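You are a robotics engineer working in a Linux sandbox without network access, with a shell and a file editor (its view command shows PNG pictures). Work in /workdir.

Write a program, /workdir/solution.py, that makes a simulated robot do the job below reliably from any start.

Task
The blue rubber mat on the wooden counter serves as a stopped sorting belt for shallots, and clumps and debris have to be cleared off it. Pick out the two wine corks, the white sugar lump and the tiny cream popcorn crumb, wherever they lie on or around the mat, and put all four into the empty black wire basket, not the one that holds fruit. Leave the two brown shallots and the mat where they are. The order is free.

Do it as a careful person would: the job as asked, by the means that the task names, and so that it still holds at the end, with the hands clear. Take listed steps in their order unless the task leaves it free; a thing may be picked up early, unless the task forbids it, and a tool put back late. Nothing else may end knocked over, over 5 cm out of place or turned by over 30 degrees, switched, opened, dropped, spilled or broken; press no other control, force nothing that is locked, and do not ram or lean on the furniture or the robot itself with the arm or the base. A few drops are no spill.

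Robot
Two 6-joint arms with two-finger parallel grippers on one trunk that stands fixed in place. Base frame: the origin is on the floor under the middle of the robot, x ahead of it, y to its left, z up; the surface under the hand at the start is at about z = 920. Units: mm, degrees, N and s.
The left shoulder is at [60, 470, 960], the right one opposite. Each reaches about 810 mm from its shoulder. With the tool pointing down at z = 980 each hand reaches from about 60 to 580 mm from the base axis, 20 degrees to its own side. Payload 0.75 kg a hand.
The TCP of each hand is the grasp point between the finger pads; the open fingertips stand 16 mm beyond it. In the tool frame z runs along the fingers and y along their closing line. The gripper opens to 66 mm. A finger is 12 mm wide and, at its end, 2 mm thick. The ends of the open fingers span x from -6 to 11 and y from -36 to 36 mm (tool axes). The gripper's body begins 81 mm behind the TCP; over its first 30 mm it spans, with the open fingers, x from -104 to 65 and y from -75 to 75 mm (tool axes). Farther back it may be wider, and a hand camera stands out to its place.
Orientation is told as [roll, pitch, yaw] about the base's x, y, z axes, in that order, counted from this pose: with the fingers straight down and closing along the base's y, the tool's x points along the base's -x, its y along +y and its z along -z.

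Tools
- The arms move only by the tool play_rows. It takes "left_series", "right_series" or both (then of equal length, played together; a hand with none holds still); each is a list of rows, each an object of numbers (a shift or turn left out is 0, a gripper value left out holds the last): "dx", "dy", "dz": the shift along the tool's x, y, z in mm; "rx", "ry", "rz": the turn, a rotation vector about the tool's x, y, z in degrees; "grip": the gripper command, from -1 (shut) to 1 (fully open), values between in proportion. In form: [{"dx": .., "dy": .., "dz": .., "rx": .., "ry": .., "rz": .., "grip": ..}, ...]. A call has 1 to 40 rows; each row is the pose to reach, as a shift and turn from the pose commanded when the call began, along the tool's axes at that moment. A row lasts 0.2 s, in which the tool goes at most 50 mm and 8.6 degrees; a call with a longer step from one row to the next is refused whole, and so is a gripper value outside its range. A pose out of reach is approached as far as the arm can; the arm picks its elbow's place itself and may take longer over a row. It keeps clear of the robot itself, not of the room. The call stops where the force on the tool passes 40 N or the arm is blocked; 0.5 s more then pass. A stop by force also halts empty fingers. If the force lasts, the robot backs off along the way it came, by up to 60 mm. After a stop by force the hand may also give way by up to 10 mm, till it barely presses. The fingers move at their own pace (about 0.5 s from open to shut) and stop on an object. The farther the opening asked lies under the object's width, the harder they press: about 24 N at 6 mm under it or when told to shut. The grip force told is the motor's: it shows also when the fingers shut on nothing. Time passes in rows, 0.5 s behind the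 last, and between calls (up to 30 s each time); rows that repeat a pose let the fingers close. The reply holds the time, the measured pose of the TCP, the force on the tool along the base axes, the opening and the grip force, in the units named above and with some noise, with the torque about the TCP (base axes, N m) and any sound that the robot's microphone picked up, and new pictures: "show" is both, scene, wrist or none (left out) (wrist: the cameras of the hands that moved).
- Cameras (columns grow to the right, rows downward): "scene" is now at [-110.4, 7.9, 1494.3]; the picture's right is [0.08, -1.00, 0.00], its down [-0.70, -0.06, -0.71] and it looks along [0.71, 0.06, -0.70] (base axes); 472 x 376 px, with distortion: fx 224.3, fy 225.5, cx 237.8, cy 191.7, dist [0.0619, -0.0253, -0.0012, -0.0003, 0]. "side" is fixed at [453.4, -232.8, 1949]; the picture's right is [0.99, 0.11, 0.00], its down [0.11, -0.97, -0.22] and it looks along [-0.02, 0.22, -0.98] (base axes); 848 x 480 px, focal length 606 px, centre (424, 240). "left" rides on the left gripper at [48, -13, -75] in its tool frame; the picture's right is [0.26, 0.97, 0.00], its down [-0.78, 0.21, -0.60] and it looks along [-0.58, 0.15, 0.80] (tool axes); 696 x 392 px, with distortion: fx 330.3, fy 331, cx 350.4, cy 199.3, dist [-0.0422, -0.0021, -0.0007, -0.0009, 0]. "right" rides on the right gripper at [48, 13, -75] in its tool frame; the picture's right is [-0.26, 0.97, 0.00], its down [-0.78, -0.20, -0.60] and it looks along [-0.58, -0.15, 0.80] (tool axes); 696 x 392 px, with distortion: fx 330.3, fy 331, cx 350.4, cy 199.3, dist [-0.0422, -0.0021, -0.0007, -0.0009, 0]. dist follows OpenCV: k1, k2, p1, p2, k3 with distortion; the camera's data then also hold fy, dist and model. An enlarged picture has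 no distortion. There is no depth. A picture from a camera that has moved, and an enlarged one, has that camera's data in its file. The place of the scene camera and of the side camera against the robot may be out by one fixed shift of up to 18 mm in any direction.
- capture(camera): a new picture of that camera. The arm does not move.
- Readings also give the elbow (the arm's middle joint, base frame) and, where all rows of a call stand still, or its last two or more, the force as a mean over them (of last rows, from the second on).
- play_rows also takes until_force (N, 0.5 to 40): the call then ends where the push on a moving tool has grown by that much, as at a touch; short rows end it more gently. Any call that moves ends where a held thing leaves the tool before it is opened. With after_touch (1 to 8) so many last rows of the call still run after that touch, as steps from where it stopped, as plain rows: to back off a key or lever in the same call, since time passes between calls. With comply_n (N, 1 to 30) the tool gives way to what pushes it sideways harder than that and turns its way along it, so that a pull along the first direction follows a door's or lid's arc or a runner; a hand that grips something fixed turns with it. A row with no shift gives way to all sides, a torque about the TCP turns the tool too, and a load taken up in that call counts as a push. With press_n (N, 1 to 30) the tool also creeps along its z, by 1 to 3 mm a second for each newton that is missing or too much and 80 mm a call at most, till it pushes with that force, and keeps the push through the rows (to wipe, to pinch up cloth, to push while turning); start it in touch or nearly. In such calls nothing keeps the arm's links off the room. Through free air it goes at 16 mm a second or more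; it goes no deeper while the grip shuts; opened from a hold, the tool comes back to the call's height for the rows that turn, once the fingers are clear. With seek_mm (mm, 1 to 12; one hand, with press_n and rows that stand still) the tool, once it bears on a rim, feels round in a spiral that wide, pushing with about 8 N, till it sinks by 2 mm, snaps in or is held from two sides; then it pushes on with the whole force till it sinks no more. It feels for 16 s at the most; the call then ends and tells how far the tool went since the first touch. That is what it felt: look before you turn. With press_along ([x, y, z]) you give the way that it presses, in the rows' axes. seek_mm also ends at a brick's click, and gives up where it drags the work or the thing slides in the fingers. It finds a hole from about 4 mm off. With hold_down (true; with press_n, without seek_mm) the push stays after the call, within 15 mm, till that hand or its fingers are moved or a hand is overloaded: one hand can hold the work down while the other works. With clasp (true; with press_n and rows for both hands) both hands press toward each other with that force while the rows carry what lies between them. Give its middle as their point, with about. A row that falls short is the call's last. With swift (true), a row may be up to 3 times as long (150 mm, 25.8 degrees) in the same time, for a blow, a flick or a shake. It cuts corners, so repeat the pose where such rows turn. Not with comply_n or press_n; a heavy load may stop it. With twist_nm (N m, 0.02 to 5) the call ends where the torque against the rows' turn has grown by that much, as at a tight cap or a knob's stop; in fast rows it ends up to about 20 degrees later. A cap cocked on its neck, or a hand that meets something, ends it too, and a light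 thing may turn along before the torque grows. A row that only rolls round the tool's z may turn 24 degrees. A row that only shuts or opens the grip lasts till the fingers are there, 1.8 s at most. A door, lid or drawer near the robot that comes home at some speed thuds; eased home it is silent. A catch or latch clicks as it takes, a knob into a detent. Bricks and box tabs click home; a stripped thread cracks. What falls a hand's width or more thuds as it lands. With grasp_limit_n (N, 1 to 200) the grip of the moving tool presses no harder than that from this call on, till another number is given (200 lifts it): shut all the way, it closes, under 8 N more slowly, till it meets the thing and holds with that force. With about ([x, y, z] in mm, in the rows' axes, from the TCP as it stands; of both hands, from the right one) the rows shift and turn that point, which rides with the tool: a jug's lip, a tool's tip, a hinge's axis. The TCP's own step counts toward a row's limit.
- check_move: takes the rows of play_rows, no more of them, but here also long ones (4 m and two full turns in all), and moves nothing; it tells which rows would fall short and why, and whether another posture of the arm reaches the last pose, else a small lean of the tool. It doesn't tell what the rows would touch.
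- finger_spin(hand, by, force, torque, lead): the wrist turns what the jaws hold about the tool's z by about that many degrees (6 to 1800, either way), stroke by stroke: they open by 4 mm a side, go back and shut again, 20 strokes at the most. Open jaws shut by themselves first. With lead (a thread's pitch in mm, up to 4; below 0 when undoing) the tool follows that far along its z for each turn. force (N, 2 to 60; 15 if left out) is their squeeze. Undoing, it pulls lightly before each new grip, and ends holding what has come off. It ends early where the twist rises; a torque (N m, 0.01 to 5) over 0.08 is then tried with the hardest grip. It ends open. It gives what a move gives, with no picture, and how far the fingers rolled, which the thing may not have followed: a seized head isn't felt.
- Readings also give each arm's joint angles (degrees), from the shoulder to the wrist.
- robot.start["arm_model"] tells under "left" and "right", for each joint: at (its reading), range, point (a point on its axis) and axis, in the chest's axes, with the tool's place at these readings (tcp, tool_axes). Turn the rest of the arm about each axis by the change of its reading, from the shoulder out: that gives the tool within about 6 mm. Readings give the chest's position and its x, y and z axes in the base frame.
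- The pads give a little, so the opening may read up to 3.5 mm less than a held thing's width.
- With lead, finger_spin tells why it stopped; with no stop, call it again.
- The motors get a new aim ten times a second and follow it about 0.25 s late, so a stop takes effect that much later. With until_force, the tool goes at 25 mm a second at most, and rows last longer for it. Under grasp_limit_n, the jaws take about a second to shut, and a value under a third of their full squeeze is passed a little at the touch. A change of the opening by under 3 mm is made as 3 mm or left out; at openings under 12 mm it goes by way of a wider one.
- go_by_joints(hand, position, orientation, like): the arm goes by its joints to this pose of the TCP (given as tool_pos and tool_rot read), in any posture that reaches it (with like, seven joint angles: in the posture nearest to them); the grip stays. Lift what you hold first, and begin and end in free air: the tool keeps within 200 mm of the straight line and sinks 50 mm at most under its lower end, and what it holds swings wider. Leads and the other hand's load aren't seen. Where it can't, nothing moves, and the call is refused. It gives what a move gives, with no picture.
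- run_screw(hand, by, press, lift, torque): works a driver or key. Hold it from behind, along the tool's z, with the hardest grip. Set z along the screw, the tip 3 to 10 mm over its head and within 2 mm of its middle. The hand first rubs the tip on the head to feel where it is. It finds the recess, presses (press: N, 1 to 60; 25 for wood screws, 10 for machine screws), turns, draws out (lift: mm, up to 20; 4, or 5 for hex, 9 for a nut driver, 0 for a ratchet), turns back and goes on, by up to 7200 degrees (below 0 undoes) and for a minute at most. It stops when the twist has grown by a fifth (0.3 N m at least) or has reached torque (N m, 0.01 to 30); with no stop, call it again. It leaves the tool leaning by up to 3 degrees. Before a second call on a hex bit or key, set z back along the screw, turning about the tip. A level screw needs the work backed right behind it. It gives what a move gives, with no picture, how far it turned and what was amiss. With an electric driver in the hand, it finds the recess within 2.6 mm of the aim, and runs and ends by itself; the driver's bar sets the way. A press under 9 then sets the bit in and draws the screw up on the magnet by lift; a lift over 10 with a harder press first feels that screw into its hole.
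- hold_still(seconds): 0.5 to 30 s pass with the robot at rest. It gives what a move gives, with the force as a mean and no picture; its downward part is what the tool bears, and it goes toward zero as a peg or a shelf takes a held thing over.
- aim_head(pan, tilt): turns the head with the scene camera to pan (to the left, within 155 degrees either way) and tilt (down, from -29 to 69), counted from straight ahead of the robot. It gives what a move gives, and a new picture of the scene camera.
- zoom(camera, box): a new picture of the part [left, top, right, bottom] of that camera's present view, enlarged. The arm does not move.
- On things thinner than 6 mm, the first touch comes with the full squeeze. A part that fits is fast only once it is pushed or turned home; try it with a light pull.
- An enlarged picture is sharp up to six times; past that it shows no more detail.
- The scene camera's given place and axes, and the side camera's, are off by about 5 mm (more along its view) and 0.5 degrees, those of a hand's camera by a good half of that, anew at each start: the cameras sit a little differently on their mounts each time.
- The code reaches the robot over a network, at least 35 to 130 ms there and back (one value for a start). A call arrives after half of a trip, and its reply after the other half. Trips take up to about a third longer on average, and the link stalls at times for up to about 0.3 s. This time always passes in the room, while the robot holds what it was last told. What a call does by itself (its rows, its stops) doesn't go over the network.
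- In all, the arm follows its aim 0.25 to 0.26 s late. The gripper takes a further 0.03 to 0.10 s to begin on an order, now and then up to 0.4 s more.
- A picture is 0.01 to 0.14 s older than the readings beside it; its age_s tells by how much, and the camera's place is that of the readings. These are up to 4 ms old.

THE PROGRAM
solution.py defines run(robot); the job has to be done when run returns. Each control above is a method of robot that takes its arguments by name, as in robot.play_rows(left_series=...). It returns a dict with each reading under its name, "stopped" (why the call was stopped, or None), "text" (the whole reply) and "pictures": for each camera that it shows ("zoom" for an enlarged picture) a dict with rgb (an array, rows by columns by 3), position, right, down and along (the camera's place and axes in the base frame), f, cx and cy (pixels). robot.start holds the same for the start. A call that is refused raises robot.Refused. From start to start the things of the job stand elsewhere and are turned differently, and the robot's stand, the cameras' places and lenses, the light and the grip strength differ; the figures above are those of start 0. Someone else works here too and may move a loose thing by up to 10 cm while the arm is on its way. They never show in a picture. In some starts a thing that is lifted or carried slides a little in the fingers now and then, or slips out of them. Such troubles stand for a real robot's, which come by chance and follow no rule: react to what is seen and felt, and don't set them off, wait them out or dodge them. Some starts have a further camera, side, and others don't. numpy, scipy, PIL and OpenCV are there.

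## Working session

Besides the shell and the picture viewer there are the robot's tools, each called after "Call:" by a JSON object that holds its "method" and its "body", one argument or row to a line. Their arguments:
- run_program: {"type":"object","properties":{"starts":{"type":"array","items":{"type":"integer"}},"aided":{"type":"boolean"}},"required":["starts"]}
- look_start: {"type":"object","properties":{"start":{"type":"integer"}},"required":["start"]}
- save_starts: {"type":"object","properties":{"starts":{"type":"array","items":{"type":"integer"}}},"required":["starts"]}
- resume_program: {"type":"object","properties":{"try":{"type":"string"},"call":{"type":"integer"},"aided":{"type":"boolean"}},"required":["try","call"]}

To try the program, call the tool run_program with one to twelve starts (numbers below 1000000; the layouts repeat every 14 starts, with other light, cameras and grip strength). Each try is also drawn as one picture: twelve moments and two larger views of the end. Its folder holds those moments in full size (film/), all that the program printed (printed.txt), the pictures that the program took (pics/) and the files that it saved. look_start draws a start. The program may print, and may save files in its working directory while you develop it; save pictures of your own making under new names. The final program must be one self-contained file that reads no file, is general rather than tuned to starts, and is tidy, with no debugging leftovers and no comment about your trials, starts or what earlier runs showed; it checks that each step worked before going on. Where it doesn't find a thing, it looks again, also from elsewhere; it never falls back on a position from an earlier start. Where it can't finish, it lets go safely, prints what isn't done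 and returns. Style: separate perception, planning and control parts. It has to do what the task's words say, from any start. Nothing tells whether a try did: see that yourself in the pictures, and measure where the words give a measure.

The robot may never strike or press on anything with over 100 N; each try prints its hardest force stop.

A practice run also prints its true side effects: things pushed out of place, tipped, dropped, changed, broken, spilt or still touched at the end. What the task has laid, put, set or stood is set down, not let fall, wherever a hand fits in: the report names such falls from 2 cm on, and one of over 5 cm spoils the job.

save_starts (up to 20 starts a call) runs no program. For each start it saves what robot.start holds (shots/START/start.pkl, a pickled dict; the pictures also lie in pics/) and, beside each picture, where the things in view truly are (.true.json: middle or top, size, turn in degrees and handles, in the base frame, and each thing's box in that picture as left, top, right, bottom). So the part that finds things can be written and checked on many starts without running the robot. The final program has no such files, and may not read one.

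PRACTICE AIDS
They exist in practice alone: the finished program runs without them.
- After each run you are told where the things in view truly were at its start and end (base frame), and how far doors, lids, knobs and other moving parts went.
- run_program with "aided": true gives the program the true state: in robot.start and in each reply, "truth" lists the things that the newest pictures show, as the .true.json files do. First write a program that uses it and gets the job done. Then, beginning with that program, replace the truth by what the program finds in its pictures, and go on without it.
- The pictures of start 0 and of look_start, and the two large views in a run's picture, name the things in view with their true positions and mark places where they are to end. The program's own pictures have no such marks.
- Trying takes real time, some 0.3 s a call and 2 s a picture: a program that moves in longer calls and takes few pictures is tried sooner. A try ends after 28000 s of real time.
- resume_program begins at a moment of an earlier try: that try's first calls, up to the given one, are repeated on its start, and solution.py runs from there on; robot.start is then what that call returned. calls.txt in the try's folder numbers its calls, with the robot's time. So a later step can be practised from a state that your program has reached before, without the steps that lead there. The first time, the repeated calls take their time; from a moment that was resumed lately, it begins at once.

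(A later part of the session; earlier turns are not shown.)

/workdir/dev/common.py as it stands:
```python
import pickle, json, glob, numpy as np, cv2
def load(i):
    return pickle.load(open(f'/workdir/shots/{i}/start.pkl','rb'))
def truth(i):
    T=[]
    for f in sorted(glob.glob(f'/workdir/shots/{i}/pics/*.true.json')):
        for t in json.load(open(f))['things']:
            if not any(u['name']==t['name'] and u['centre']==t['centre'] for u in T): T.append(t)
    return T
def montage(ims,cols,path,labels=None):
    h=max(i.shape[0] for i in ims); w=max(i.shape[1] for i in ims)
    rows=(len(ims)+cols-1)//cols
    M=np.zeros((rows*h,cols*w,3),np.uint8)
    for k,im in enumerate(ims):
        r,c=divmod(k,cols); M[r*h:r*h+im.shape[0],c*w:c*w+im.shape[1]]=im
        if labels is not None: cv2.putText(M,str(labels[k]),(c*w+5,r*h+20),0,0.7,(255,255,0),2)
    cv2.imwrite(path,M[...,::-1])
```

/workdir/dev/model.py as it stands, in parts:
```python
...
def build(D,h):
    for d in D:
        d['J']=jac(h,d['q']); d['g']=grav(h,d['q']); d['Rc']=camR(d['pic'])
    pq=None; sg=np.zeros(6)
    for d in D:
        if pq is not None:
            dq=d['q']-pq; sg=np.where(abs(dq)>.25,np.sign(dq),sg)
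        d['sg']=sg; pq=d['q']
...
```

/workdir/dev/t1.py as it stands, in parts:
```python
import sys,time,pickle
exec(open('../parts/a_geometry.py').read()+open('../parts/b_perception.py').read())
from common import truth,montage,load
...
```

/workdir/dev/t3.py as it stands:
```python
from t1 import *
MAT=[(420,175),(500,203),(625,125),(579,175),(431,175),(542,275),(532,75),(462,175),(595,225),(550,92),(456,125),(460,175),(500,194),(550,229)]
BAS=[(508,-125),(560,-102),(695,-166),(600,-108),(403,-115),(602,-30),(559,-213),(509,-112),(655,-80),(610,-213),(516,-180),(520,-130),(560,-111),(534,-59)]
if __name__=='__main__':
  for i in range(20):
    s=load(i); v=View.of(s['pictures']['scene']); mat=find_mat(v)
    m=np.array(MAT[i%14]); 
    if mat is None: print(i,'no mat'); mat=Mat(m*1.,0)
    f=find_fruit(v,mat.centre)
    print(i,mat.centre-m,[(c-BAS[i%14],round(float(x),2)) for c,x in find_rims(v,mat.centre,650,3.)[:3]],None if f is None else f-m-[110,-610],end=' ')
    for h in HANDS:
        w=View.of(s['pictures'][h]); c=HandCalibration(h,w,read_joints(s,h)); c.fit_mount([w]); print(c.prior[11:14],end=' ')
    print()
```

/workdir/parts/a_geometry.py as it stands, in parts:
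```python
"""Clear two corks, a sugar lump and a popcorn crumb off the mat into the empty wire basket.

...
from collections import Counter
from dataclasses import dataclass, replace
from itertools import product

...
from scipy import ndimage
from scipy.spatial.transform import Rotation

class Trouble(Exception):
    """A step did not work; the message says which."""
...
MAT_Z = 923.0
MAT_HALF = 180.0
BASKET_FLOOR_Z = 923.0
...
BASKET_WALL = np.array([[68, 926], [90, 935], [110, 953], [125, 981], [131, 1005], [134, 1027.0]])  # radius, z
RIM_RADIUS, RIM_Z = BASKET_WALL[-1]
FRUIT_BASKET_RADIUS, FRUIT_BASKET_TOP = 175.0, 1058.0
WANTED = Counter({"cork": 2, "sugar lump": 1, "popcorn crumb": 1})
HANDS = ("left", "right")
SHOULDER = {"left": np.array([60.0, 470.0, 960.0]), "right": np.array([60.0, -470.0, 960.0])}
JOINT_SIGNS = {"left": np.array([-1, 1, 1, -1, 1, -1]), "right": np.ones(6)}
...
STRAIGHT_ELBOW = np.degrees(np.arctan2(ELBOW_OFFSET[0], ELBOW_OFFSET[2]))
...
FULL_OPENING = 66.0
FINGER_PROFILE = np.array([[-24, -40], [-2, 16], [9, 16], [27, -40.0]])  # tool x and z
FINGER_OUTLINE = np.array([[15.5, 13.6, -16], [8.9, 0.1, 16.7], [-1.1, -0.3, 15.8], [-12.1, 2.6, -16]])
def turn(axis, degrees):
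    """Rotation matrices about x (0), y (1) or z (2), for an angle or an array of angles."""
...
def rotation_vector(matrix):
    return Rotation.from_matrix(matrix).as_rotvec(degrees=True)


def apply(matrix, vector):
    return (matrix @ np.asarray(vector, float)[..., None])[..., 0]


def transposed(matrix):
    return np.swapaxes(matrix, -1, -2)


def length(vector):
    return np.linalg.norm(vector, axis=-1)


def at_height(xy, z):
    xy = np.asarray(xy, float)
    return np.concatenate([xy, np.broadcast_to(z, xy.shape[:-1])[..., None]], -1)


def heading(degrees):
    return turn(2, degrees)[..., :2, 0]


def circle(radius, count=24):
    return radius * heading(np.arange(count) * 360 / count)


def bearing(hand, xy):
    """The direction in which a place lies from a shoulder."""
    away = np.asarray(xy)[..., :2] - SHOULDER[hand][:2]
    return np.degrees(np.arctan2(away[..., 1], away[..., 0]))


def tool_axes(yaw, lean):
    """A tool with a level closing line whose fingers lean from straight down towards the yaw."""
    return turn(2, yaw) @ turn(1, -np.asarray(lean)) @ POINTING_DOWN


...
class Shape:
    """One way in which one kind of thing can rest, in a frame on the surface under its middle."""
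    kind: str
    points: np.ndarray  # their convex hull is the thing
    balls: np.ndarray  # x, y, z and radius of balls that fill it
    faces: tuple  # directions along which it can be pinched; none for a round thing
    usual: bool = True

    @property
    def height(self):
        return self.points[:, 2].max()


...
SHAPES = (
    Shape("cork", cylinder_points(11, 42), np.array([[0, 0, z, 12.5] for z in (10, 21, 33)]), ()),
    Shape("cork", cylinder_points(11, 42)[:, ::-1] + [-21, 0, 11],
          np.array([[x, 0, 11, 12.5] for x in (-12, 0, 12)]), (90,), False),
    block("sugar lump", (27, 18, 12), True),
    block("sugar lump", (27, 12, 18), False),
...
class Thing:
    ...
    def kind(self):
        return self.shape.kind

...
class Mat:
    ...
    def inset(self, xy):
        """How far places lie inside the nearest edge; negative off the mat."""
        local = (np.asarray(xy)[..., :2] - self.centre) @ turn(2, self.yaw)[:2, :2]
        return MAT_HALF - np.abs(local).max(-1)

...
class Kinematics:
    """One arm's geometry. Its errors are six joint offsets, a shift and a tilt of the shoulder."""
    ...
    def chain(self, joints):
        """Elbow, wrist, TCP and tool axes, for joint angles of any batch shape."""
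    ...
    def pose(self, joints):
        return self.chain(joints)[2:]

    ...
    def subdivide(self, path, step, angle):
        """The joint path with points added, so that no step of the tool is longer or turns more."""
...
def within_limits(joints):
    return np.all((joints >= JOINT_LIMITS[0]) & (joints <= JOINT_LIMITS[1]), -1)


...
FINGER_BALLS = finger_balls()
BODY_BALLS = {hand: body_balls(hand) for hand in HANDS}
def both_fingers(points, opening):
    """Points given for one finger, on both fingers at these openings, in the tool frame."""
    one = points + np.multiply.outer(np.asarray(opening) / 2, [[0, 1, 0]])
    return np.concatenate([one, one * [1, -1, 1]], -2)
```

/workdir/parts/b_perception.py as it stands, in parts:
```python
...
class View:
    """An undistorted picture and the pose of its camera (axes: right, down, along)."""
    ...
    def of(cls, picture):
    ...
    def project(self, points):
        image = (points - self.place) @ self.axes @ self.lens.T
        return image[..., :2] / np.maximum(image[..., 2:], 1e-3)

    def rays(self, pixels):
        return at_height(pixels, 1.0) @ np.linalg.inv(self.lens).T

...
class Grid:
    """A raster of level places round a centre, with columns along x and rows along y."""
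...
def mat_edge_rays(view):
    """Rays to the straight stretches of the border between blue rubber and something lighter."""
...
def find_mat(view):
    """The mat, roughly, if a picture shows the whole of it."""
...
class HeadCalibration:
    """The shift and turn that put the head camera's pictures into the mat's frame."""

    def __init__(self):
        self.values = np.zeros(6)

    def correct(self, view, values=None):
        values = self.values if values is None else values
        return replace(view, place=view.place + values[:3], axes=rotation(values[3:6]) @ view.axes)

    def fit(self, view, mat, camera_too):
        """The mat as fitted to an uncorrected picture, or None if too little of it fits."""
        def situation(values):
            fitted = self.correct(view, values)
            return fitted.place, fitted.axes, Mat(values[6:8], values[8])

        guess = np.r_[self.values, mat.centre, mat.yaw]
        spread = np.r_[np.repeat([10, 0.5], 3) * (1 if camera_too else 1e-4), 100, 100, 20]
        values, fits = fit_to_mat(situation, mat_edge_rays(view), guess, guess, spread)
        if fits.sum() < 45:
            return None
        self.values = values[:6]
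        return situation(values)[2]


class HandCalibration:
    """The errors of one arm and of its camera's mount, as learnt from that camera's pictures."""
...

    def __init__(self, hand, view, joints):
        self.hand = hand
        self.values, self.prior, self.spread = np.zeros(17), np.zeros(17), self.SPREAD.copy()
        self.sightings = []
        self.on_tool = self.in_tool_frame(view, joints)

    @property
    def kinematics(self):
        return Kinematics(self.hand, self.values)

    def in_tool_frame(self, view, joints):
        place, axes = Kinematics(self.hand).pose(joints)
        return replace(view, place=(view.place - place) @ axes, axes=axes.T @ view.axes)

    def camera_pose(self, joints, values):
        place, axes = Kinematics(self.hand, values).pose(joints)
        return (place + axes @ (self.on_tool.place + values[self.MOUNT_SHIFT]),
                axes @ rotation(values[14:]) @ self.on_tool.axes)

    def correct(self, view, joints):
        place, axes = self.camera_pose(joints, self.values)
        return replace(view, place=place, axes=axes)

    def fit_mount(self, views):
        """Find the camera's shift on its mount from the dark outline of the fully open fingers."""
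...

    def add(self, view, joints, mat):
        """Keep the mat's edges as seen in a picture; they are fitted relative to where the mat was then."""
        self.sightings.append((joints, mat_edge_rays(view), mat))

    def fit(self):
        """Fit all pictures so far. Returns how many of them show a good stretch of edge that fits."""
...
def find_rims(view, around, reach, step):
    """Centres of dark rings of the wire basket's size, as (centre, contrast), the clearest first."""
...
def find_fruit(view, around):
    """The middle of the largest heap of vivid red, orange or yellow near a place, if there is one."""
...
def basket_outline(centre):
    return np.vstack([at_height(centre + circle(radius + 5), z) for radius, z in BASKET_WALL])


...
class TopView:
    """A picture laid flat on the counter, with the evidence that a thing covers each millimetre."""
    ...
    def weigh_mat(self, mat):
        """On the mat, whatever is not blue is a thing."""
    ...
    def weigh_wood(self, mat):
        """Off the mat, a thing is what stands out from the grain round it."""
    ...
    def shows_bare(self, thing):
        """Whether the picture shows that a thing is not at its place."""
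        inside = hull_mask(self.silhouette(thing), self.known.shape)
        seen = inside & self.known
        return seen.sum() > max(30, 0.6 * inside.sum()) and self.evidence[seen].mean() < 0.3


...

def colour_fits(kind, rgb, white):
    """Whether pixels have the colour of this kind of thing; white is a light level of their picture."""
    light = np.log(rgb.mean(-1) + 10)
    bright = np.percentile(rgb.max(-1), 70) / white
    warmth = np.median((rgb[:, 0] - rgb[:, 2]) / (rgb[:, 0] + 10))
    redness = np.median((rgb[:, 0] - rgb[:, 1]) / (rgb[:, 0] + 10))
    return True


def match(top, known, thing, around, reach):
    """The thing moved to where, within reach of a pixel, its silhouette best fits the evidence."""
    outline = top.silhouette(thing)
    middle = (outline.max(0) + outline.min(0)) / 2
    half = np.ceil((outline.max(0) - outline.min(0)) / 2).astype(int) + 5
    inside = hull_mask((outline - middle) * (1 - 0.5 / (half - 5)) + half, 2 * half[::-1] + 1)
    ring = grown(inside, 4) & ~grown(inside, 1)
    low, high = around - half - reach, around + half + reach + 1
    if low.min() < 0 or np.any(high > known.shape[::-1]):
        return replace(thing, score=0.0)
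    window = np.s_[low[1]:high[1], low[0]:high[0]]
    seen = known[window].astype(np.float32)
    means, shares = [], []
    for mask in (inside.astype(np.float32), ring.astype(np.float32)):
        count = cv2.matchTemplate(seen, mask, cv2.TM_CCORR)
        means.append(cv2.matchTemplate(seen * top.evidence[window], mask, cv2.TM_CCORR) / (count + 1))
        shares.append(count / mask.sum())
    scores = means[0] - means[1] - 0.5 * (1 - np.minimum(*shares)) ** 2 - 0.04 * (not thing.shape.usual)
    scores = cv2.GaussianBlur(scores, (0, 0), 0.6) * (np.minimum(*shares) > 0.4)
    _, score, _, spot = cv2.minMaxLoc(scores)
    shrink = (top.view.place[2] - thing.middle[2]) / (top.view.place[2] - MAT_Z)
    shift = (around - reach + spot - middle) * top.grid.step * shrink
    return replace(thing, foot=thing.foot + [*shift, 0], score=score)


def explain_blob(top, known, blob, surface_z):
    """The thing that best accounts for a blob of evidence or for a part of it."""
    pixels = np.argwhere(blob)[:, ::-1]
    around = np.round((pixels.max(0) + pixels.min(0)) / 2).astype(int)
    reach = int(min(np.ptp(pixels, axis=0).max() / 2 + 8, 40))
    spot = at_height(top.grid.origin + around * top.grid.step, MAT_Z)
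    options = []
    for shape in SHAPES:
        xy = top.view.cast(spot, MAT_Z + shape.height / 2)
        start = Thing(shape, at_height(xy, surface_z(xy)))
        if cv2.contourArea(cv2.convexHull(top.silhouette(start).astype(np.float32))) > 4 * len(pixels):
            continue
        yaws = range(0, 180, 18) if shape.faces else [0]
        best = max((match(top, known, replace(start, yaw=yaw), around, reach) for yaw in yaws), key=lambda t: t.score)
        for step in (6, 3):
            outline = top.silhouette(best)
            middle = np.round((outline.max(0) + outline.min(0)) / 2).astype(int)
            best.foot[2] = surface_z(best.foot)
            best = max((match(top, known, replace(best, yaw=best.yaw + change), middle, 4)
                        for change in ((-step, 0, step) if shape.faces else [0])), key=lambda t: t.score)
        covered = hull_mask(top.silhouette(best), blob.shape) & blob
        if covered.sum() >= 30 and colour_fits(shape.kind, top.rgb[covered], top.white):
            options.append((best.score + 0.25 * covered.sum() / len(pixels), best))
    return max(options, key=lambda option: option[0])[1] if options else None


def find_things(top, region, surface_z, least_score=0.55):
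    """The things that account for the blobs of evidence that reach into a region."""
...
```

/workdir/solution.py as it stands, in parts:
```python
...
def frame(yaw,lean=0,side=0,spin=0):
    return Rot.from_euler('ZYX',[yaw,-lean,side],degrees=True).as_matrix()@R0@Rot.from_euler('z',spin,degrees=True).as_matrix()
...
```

View /workdir/view/b.png

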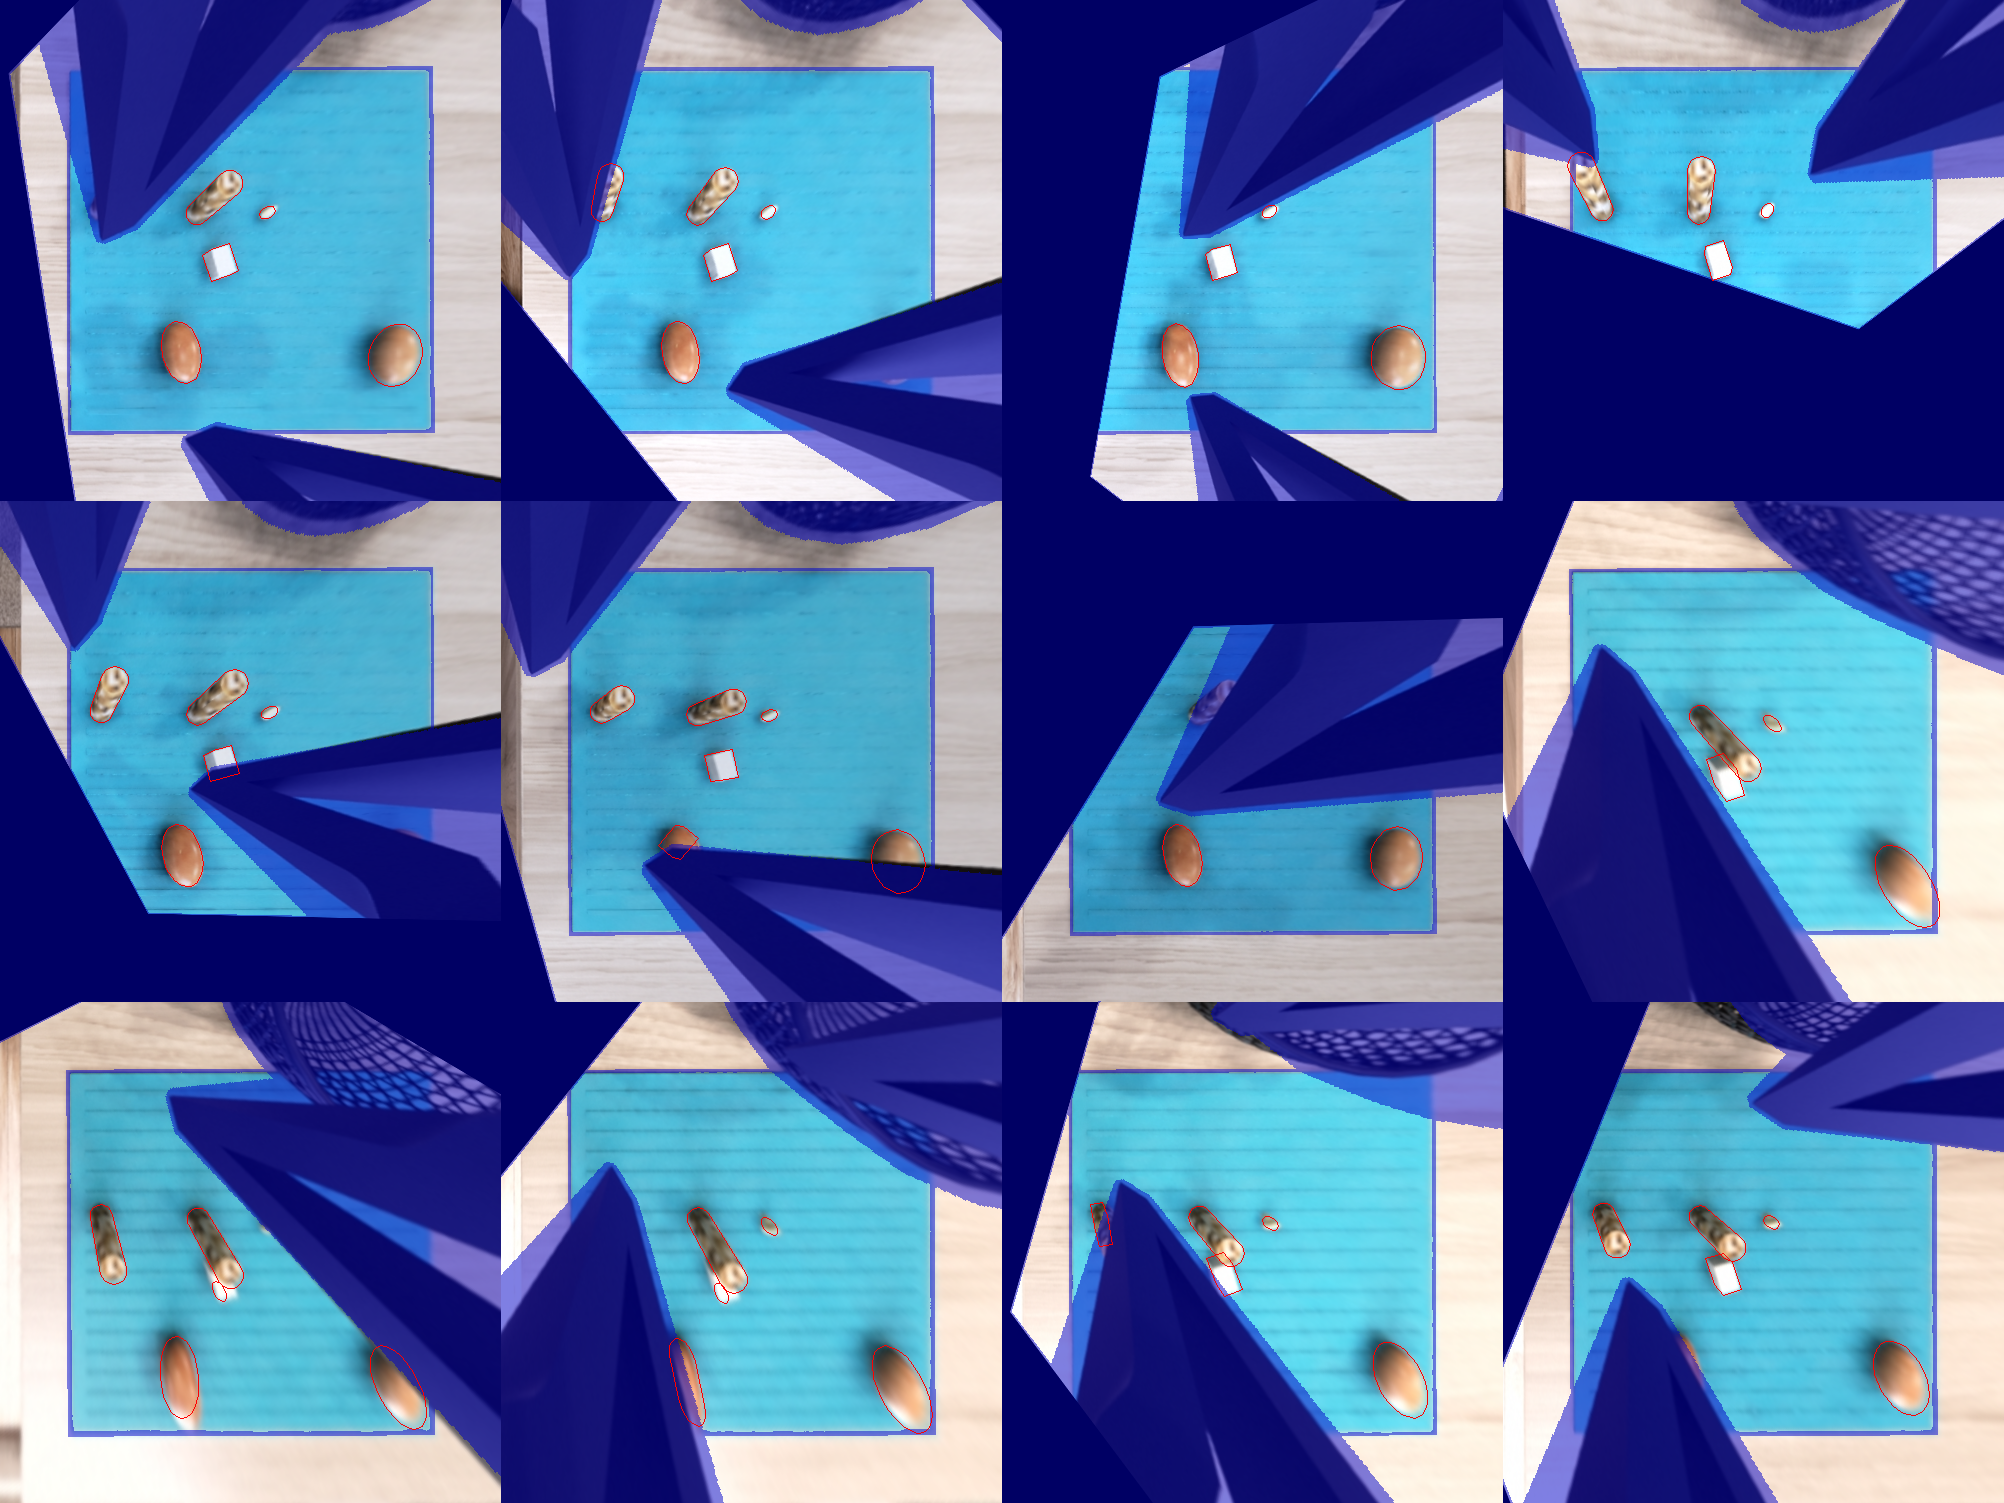

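```bash
cd /workdir/parts; python3 - <<'E'
b=open('b_perception.py').read()
i=b.index('    def __init__(self, hand, view, joints):'); j=b.index('    def camera_pose')
b=b[:i]+'''    def __init__(self, hand, view, joints):
        self.hand = hand
        self.values, self.prior, self.spread = np.zeros(17), np.zeros(17), self.SPREAD.copy()
        self.sightings = []
        place, axes = Kinematics(hand).pose(joints)
        self.on_tool = replace(view, place=(view.place - place) @ axes, axes=axes.T @ view.axes)

    @property
    def kinematics(self):
        return Kinematics(self.hand, self.values)

    def joints_at(self, view):
        """The joint readings at which an uncorrected picture was taken."""
        axes = view.axes @ self.on_tool.axes.T
        return Kinematics(self.hand).joints(view.place - axes @ self.on_tool.place, axes)

'''+b[j:]
b=b.replace('''    def correct(self, view, joints):
        place, axes = self.camera_pose(joints, self.values)
        return replace(view, place=place, axes=axes)
''','''    def correct(self, view):
        place, axes = self.camera_pose(self.joints_at(view), self.values)
        return replace(view, place=place, axes=axes)

    def finger_outlines(self, view, opening):
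        """For each finger, points whose hull covers it in an uncorrected picture."""
        tips, sides = FINGER_OUTLINE[[1, 2]], FINGER_OUTLINE[[0, 3]]
        section = np.array([[x, y, sides[0, 2]] for x in sides[:, 0] for y in sides[:, 1]])
        corners = np.repeat(tips, 2, 0)
        points = np.vstack([tips, corners + 2.3 * (section - corners)])
        place, axes = self.kinematics.pose(self.joints_at(view))
        return np.split(place + both_fingers(points, opening) @ axes.T, 2)
''')
b=b.replace('''    def add(self, view, joints, mat):
        """Keep the mat's edges as seen in a picture; they are fitted relative to where the mat was then."""
        self.sightings.append((joints, mat_edge_rays(view), mat))''','''    def add(self, view, mat):
        """Keep the mat's edges as seen in a picture, with the place that the mat had then."""
        self.sightings.append((self.joints_at(view), mat_edge_rays(view), mat))''')
i=b.index('def colour_fits'); j=b.index('def match(')
b=b[:i]+'''COLOUR_RANGES = {  # paleness, warmth and redness
    "sugar lump": ((0.92, 9), (-1, 0.14), (-1, 0.08)),
    "popcorn crumb": ((0.55, 9), (-0.05, 0.27), (-1, 0.11)),
    "cork": ((0.25, 0.95), (0.08, 0.45), (0.02, 0.18)),
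    "shallot": ((0.25, 0.95), (0.22, 1), (0.15, 1)),
}


def colour_misfit(kind, rgb, white):
    """How far pixels are from the colour of this kind of thing; white is the light level of their picture."""
    colour = np.array([np.percentile(rgb.min(-1), 70) / white,
                       np.median((rgb[:, 0] - rgb[:, 2]) / (rgb[:, 0] + 10)),
                       np.median((rgb[:, 0] - rgb[:, 1]) / (rgb[:, 0] + 10))])
    return np.abs(colour - np.clip(colour, *np.transpose(COLOUR_RANGES[kind]))) @ [1.5, 2, 4]


'''+b[j:]
b=b.replace('''        if covered.sum() >= 30 and colour_fits(shape.kind, top.rgb[covered], top.white):
''','''        if covered.sum() >= 30:
            best.score -= colour_misfit(shape.kind, top.rgb[covered], top.white)
''')
b+='''

class World:
    """What is known of the counter: the mat, the baskets and the small things."""
    SURE = 0.75

    def __init__(self, mat, basket, fruit):
        self.mat, self.basket, self.fruit = mat, basket, fruit
        self.loose, self.stored = [], []

    def move_basket(self, centre):
        """Note where the basket is; its contents go along. Returns how far it has moved."""
        shift = centre - self.basket
        self.basket = centre
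        for thing in self.stored:
            thing.foot = thing.foot + [*shift, 0]
        return length(shift)

    def take_in(self, top, found):
        """Forget things whose places are bare and add those found; a doubtful sighting displaces no better one."""
        self.loose = [thing for thing in self.loose if not top.shows_bare(thing)]
        for new in found:
            same_place = [old for old in self.loose if overlap(old, new)]
            if new.score >= min(self.SURE, max((old.score for old in same_place), default=0)):
                self.loose = [old for old in self.loose if old not in same_place] + [new]

    @property
    def missing(self):
        return WANTED - Counter(thing.kind for thing in self.stored)

    @property
    def debris(self):
        return [thing for thing in self.loose if thing.kind in WANTED]


def overlap(one, other):
    a, b = one.balls, other.balls
    return (cdist(a[:, :3], b[:, :3]) - a[:, 3:] - b[:, 3]).min() < -6
'''
open('b_perception.py','w').write(b)
a=open('a_geometry.py').read()
a=a.replace("from scipy.spatial.transform","from scipy.spatial.distance import cdist\nfrom scipy.spatial.transform")
open('a_geometry.py','w').write(a)
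E
cat > c_planning.py <<'E'


# ======================================================================================
# Planning
# ======================================================================================

LEANS = np.arange(-15, 56, 5)
LEAST_CLEARANCE = 2.5
OVER_THE_RIM = RIM_Z + 35


@dataclass
class Load:
    """A thing in the fingers: as it lay, and the tool pose that took it."""
    thing: Thing
    place: np.ndarray
    yaw: float
    lean: float
    width: float

    def in_tool_frame(self, points):
        return (points - self.place) @ tool_axes(self.yaw, self.lean)


@dataclass
class Reach:
    """A straight way from a stand-off to the pose where a thing is taken or let go."""
    hand: str
    path: np.ndarray
    opening: float
    cost: float
    load: Load

    @property
    def standoff(self):
        return self.path[0]


def combinations(*choices):
    """Every combination of the choices, as one array for each."""
    picks = np.meshgrid(*[np.arange(len(choice)) for choice in choices], indexing="ij")
    return [np.asarray(choice, float)[pick.ravel()] for choice, pick in zip(choices, picks)]


def beyond(value, scale):
    return (np.maximum(value, 0) / scale) ** 2


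def grip_point(lean, height):
    """The middle of a leaning finger's level section this high over its lowest corner, in the tool frame."""
    levels = FINGER_PROFILE @ tool_axes(0, lean)[2, [0, 2]]
    lowest = levels.argmin()
    x, z = np.mean([[np.interp(levels[lowest] + height, levels[side], FINGER_PROFILE[side, i]) for i in (0, 1)]
                    for side in (np.s_[lowest::-1], np.s_[lowest:])], 0)
    return x, 0, z


def strain(joints):
    """The cost of a nearly straight elbow, and of a wrist rolled far round."""
    return beyond(STRAIGHT_ELBOW + 42 - joints[..., 2], 9) + beyond(np.abs(joints[..., 5]) - 90, 40)


def crowding(clearance):
    return np.where(clearance < LEAST_CLEARANCE, np.inf, beyond(18 - clearance, 5))


class Planner:
    def __init__(self, world, calibrations):
        self.world, self.calibrations = world, calibrations

    def kinematics(self, hand):
        return self.calibrations[hand].kinematics

    def clearance(self, hand, joints, opening, load=None, but=None, landing=False):
        """The least gap between an arm and the things round it. When landing, the fingers may be low."""
        elbow, wrist, tcp, axes = self.kinematics(hand).chain(joints)
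        fingers = both_fingers(FINGER_BALLS[:, :3], np.broadcast_to(opening, joints.shape[:-1]))
        carried = np.zeros((0, 4)) if load is None else load.thing.balls
        rigid = np.vstack([carried[:, :3] if load is None else load.in_tool_frame(carried[:, :3]),
                           BODY_BALLS[hand][:, :3]])
        on_tool = np.concatenate([fingers, np.broadcast_to(rigid, joints.shape[:-1] + rigid.shape)], -2)
        forearm = wrist[..., None, :] + np.array([[0.15], [0.3], [0.45], [0.6]]) * (elbow - wrist)[..., None, :]
        centres = np.concatenate([tcp[..., None, :] + on_tool @ transposed(axes), forearm], -2)
        radii = np.r_[FINGER_BALLS[:, 3], FINGER_BALLS[:, 3], carried[:, 3], BODY_BALLS[hand][:, 3], 38, 38, 30, 30]
        above = centres[..., 2] - MAT_Z
        if landing:
            above[..., :2 * len(FINGER_BALLS) + len(carried)] = np.inf
        return (np.minimum(above, self.distance(centres, but)) - radii).min(-1)

    def distance(self, points, but):
        """The distance from points to the baskets and the small things."""
        world, flat = self.world, points.reshape(-1, 3)
        radius, z = length(flat[:, :2] - world.basket), flat[:, 2]
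        gaps = []
        for (r0, z0), (dr, dz) in zip(BASKET_WALL, np.diff(BASKET_WALL, axis=0)):
            along = np.clip(((radius - r0) * dr + (z - z0) * dz) / (dr * dr + dz * dz), 0, 1)
            gaps.append(np.hypot(radius - r0 - along * dr, z - z0 - along * dz) - 3)
        if world.fruit is not None:
            gaps.append(np.hypot(np.maximum(length(flat[:, :2] - world.fruit) - FRUIT_BASKET_RADIUS, 0),
                                 np.maximum(z - FRUIT_BASKET_TOP, 0)))
        nearest = np.min(gaps, 0)
        balls = np.vstack([np.zeros((1, 4))] + [t.balls for t in world.loose + world.stored if t is not but])
        low = z < MAT_Z + 110
        if low.any():
            nearest[low] = np.minimum(nearest[low], (cdist(flat[low], balls[:, :3]) - balls[:, 3]).min(1))
        return nearest.reshape(points.shape[:-1])

    def cheapest(self, hand, places, axes, ways, openings, costs, **around):
        """Of tool poses with ways out to their stand-offs, the best as (index, path, cost), or None."""
        kinematics = self.kinematics(hand)
        ends = kinematics.joints(places + np.multiply.outer([1, 0], ways), axes)
        costs = np.where(within_limits(ends).all(0), costs + strain(ends).max(0), np.inf)
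        best = None
        order = np.argsort(costs)[:np.isfinite(costs).sum()]
        for batch in (order[first:first + 300] for first in range(0, len(order), 300)):
            bound = np.inf if best is None else best[2]
            if costs[batch[0]] >= bound:
                break
            gaps = self.clearance(hand, ends[1, batch], openings[batch], landing=True, **around)
            batch = batch[costs[batch] + crowding(gaps) < bound]
            if len(batch):
                shares = np.linspace(1, 0, 10)
                paths = kinematics.joints(places[batch] + np.multiply.outer(shares, ways[batch]), axes[batch])
                gaps = self.clearance(hand, paths, openings[batch], landing=True, **around).min(0)
                totals = np.where(within_limits(paths).all(0), costs[batch] + crowding(gaps), np.inf)
                if totals.min() < bound:
                    best = batch[totals.argmin()], paths[:, totals.argmin()], totals.min()
        return best

    def pick(self, hand, thing, lean_wish=None, like=None, failures=()):
        """The best way for a hand to take a thing, or None. It keeps close to an earlier plan that it is like."""
        shape, towards = thing.shape, bearing(hand, thing.foot)
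        yaws, leans, spares = combinations(5 * np.round(towards / 5) + np.arange(-110, 111, 5), LEANS, [24, 13])
        askew = np.min([np.abs((yaws - thing.yaw - face) % 180 - 90) for face in shape.faces] or [0 * yaws], 0)
        axes = tool_axes(yaws, leans)
        widths = np.ptp(axes[:, :, 1] @ thing.points.T, axis=1)
        over_surface = max(0.7, shape.height / 2 - 12)
        grips = np.array([grip_point(lean, shape.height / 2 - over_surface) for lean in LEANS])
        places = thing.middle - apply(axes, grips[np.searchsorted(LEANS, leans)])
        costs = (beyond(np.abs(leans - 10) - 10, 16) + ((yaws - towards) / 70) ** 2 + (spares < 20)
                 + np.where(askew > 22, np.inf, (askew / 8) ** 2))
        if lean_wish is not None:
            costs += ((leans - lean_wish) / 8) ** 2
        if like is not None:
            costs += 1.5 * (np.abs(yaws - like.load.yaw) + np.abs(leans - like.load.lean) > 6)
        for failed in failures:
            costs += 6 * (failed.hand == hand) * np.exp(-((yaws - failed.load.yaw) / 25) ** 2)
        best = self.cheapest(hand, places, axes, -75 * axes[:, :, 2], widths + spares, costs, but=thing)
        if best is None:
            return None
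        i, path, cost = best
        return Reach(hand, path, widths[i] + spares[i], cost, Load(thing, places[i], yaws[i], leans[i], widths[i]))

    def put(self, hand, load, spots, spot_costs, level, rise, tilt_scale):
        """The best way to set a load down at one of some spots, or None."""
        towards = bearing(hand, spots.mean(0))
        spots, yaws, leans, slants = combinations(np.c_[spots, spot_costs], towards + np.arange(-45, 46, 15),
                                                  LEANS, [0, 0.25, 0.5])
        axes = tool_axes(yaws, leans)
        underside = np.vstack([load.in_tool_frame(load.thing.points), np.insert(FINGER_PROFILE, 1, 0, 1)])
        places = at_height(spots[:, :2] - apply(axes, load.in_tool_frame(load.thing.middle))[:, :2],
                           level + 1 - (axes[:, 2] @ underside.T).min(1))
        ways = rise * at_height(-slants[:, None] * heading(yaws), 1.0)
        costs = (spots[:, 2] + ((leans - load.lean) / tilt_scale) ** 2 + beyond(leans - 20, 30)
                 + ((yaws - towards) / 45) ** 2 + slants)
        opening = load.width + 12
        best = self.cheapest(hand, places, axes, ways, np.full(len(yaws), opening), costs, load=load, but=load.thing)
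        if best is None:
            return None
        i, path, cost = best
        resting = replace(load.thing, foot=at_height(spots[i, :2], level), yaw=load.thing.yaw + yaws[i] - load.yaw)
        return Reach(hand, path, opening, cost, replace(load, thing=resting, place=places[i], yaw=yaws[i], lean=leans[i]))

    def put_in_basket(self, hand, load):
        """Spots round the basket's floor, the far ones first, leave room for the things to come."""
        offsets = np.vstack([np.zeros((1, 2)), circle(17, 6), circle(32, 12), circle(42, 12)])
        costs = ((length(offsets) - 30) / 12) ** 2 + (1 - offsets @ heading(bearing(hand, self.world.basket)) / 42) / 2
        return self.put(hand, load, self.world.basket + offsets, costs, BASKET_FLOOR_Z,
                        OVER_THE_RIM - BASKET_FLOOR_Z, 14)

    def put_on_mat(self, hand, load, taker):
        """Set a load down in the open on the mat, where the taker gets at it easily."""
        mat = self.world.mat
        spots = Grid(mat.centre, MAT_HALF, 15).places.reshape(-1, 2)
        room = self.distance(at_height(spots, MAT_Z + 20), load.thing)
        costs = (beyond(length(spots - SHOULDER[taker][:2]) - 560, 50) + beyond(55 - room, 12)
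                 + beyond(length(spots - SHOULDER[hand][:2]) - 560, 60) + beyond(60 - mat.inset(spots), 20)
                 + beyond(RIM_RADIUS + 70 - length(spots - self.world.basket), 20))
        costs[mat.inset(spots) < 28] = np.inf
        best = np.argsort(costs)[:20]
        return self.put(hand, load, spots[best], costs[best], MAT_Z, 60, 4 if load.thing.shape.height > 25 else 9)

    def pick_and_put(self, hand, thing, put, failures=()):
        """A pick and a put that suit each other, as (cost, pick, put), or None."""
        options, wish = [], None
        for _ in range(3):
            pick = self.pick(hand, thing, wish, failures=failures)
            down = pick and put(hand, pick.load)
            if down is None:
                break
            options.append((pick.cost + down.cost, pick, down))
            if down.load.lean == pick.load.lean:
                break
            wish = down.load.lean
        return min(options, key=lambda option: option[0], default=None)

    def transfer(self, thing, failures):
        """How to begin moving a thing to the basket, as (cost, pick, taker), or None.

        The taker is the other hand if the thing has to be passed on by way of the mat, else None.
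        """
        options = []
        for hand in HANDS:
            direct = self.pick_and_put(hand, thing, self.put_in_basket, failures)
            if direct:
                options.append((direct[0], direct[1], None))
        taker = min(HANDS, key=lambda hand: length(self.world.basket - SHOULDER[hand][:2]))
        if min((option[0] for option in options), default=np.inf) > 10:
            giver, = set(HANDS) - {taker}
            first = self.pick_and_put(giver, thing, partial(self.put_on_mat, taker=taker), failures)
            if first:
                with self.world.supposing(thing, first[2].load.thing):
                    second = self.pick_and_put(taker, first[2].load.thing, self.put_in_basket)
                if second:
                    options.append((first[0] + second[0] + 4, first[1], taker))
        return min(options, key=lambda option: option[0], default=None)

    def look(self, hand, target, yaw_wish=0, lean_wish=0, height_wish=1100):
        """Joint angles from which a hand's camera sees a point ahead of the fingers, or None."""
        camera, towards = self.calibrations[hand].on_tool, bearing(hand, target)
        yaws, leans, heights, rows = combinations(towards + yaw_wish * np.array([1, 0.5, 0]), LEANS[:-2],
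                                                  np.arange(OVER_THE_RIM + 25, 1230, 20), [50, 80, 110, 150, 190])
        axes = tool_axes(yaws, leans)
        sight = apply(axes @ camera.axes, camera.rays(np.c_[np.full(len(rows), camera.lens[0, 2]), rows]))
        lens = apply(axes, camera.place)
        places = target + sight * ((heights + lens[:, 2] - target[2]) / np.minimum(sight[:, 2], -0.25))[:, None] - lens
        joints = self.kinematics(hand).joints(places, axes)
        costs = (((yaws - towards - yaw_wish) / 30) ** 2 + ((leans - lean_wish) / 12) ** 2
                 + ((heights - height_wish) / 50) ** 2 + ((rows - 100) / 60) ** 2 + strain(joints))
        usable = within_limits(joints) & (sight[:, 2] < -0.25) & (length(places[:, :2] - SHOULDER[hand][:2]) > 200)
        usable &= (places[:, 0] > 200) & (self.clearance(hand, joints, FULL_OPENING) > 30)
        return joints[np.where(usable, costs, np.inf).argmin()] if usable.any() else None

    def raised(self, hand, joints, height):
        """The arm swung up about its shoulder till the TCP is at least this high."""
        swung = joints - np.multiply.outer(np.arange(0, 60, 0.5), np.eye(6)[1])
        return swung[np.argmax(self.kinematics(hand).pose(swung)[0][:, 2] >= height)]

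    def route(self, hand, start, goal, opening, load=None):
        """The lowest clear way between two postures: up, across and down."""
        around = dict(opening=opening, load=load)
        wanted = min(22, self.clearance(hand, np.array([start, goal]), **around).min() - 1)
        best_gap, best = -np.inf, None
        for heights in sorted(product((0, 1000, 1040, 1080, 1120, 1170), repeat=2), key=sum):
            path = np.array([start, self.raised(hand, start, heights[0]), self.raised(hand, goal, heights[1]), goal])
            gap = self.clearance(hand, self.kinematics(hand).subdivide(path, 12, 4), **around).min()
            if gap >= wanted:
                return path[1:]
            if gap > best_gap:
                best_gap, best = gap, path[1:]
        if best_gap < min(LEAST_CLEARANCE, wanted - 3):
            raise Trouble(f"no clear way for the {hand} hand")
        return best
E
cat > d_control.py <<'E'


# ======================================================================================
# Control
# ======================================================================================

def read_joints(reply, hand):
    """An arm's joint angles, with their rounding made up for by the finer reading of the TCP."""
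    kinematics = Kinematics(hand)
    joints = np.delete(reply[f"{hand}_joint angles"], 2) * JOINT_SIGNS[hand]
    place = kinematics.pose(joints)[0]
    slopes = (kinematics.pose(joints + 0.01 * np.eye(6))[0] - place).T / 0.01
    return joints + np.linalg.pinv(slopes) @ (reply[f"{hand}_tool_pos"] - place)


class Arm:
    """Moves one soft arm along joint paths, aiming ahead of each joint by its sag and its friction."""
    MOST_ROWS = 36

    def __init__(self, robot, hand):
        self.robot, self.hand = robot, hand
        self.kinematics = Kinematics(hand)
        self.drag = np.zeros(6)  # where each joint rests in its band of friction, from -1 to 1
        self.roughness = np.ones(6)
        self.read(robot.start)

    def read(self, reply):
        self.joints = read_joints(reply, self.hand)
        self.opening = reply[f"{self.hand}_gripper_width"]

    def sag_and_friction(self, joints):
        """The joints' lags in degrees; those of shoulder and elbow grow with the weight that they bear."""
        elbow, wrist, tcp = (((point - SHOULDER[self.hand])[..., :2] * heading(joints[..., 0])).sum(-1)
                             for point in self.kinematics.chain(joints)[:3])
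        outboard = 0.0083 * wrist + 0.004 * tcp
        torques = np.multiply.outer(outboard + 0.0081 * elbow, np.eye(6)[1])
        torques += np.multiply.outer(outboard - 0.0123 * elbow, np.eye(6)[2])
        sag = [0, 0, 0, 0, -0.07, 0] - torques * [0, 0.15, 0.1, 0, 0, 0]
        friction = [0.12, 0.55, 0, 0.12, 0.2, 0.2] + np.abs(torques) * [0, 0.065, 0.14, 0, 0, 0]
        return sag, friction * self.roughness

    def play(self, rows, **options):
        try:
            reply = self.robot.play_rows(**{f"{self.hand}_series": rows}, **options)
        except self.robot.Refused as refusal:
            raise Trouble(f"the {self.hand} arm refused a move: {refusal}") from refusal
        self.read(reply)
        if reply["stopped"]:
            self.drag = np.zeros(6)
            raise Trouble(f"the {self.hand} arm was stopped: {reply['stopped']}")

    def follow(self, path, step=28, rest=0, opening=None):
        """Go through joint postures, at most step mm a row, and then rest for some rows."""
        path = self.kinematics.subdivide(np.vstack([self.joints, path]), step, step / 5)
        drags = [self.drag]
        for change in np.diff(path, axis=0):
            drags.append(np.clip(drags[-1] + change / 0.03, -1, 1))
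        sag, friction = self.sag_and_friction(path)
        aims = self.kinematics.subdivide(path + sag + friction * drags, 45, 8)
        for first in range(0, len(aims) - 1, self.MOST_ROWS):
            places, axes = self.kinematics.pose(aims[first:first + self.MOST_ROWS + 1])
            steps = np.c_[(places[1:] - places[0]) @ axes[0], rotation_vector(axes[0].T @ axes[1:])]
            rows = [dict(zip(("dx", "dy", "dz", "rx", "ry", "rz"), row)) for row in steps.tolist()]
            if opening is not None:
                rows[0]["grip"] = grip_command(opening)
            self.play(rows + rows[-1:] * rest)
        reversals = drags[-1] * self.drag < -0.99
        self.drag = drags[-1]
        if rest:
            short = np.clip((path[-1] - self.joints) * self.drag / friction[-1], -0.5, 0.5)
            self.roughness = np.clip(self.roughness * (1 + 0.25 * short * reversals), 0.6, 1.6)

    def error(self, goal):
        return length(self.kinematics.pose(goal)[0] - self.kinematics.pose(self.joints)[0])

    def settle(self, goal, tolerance):
        for _ in range(4):
            if self.error(goal) > tolerance:
                self.follow(goal, 8, rest=2)

    def approach(self, path):
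        """Go slowly along a path, set right short of its end, and come to rest on its end."""
        self.follow(path[:-1], 10, rest=2)
        if self.error(path[-2]) > 12:
            raise Trouble(f"something holds the {self.hand} hand back")
        self.settle(path[-2], 2.0)
        self.follow(path[-1], 4, rest=2)
        self.settle(path[-1], 1.0)

    def withdraw(self, path):
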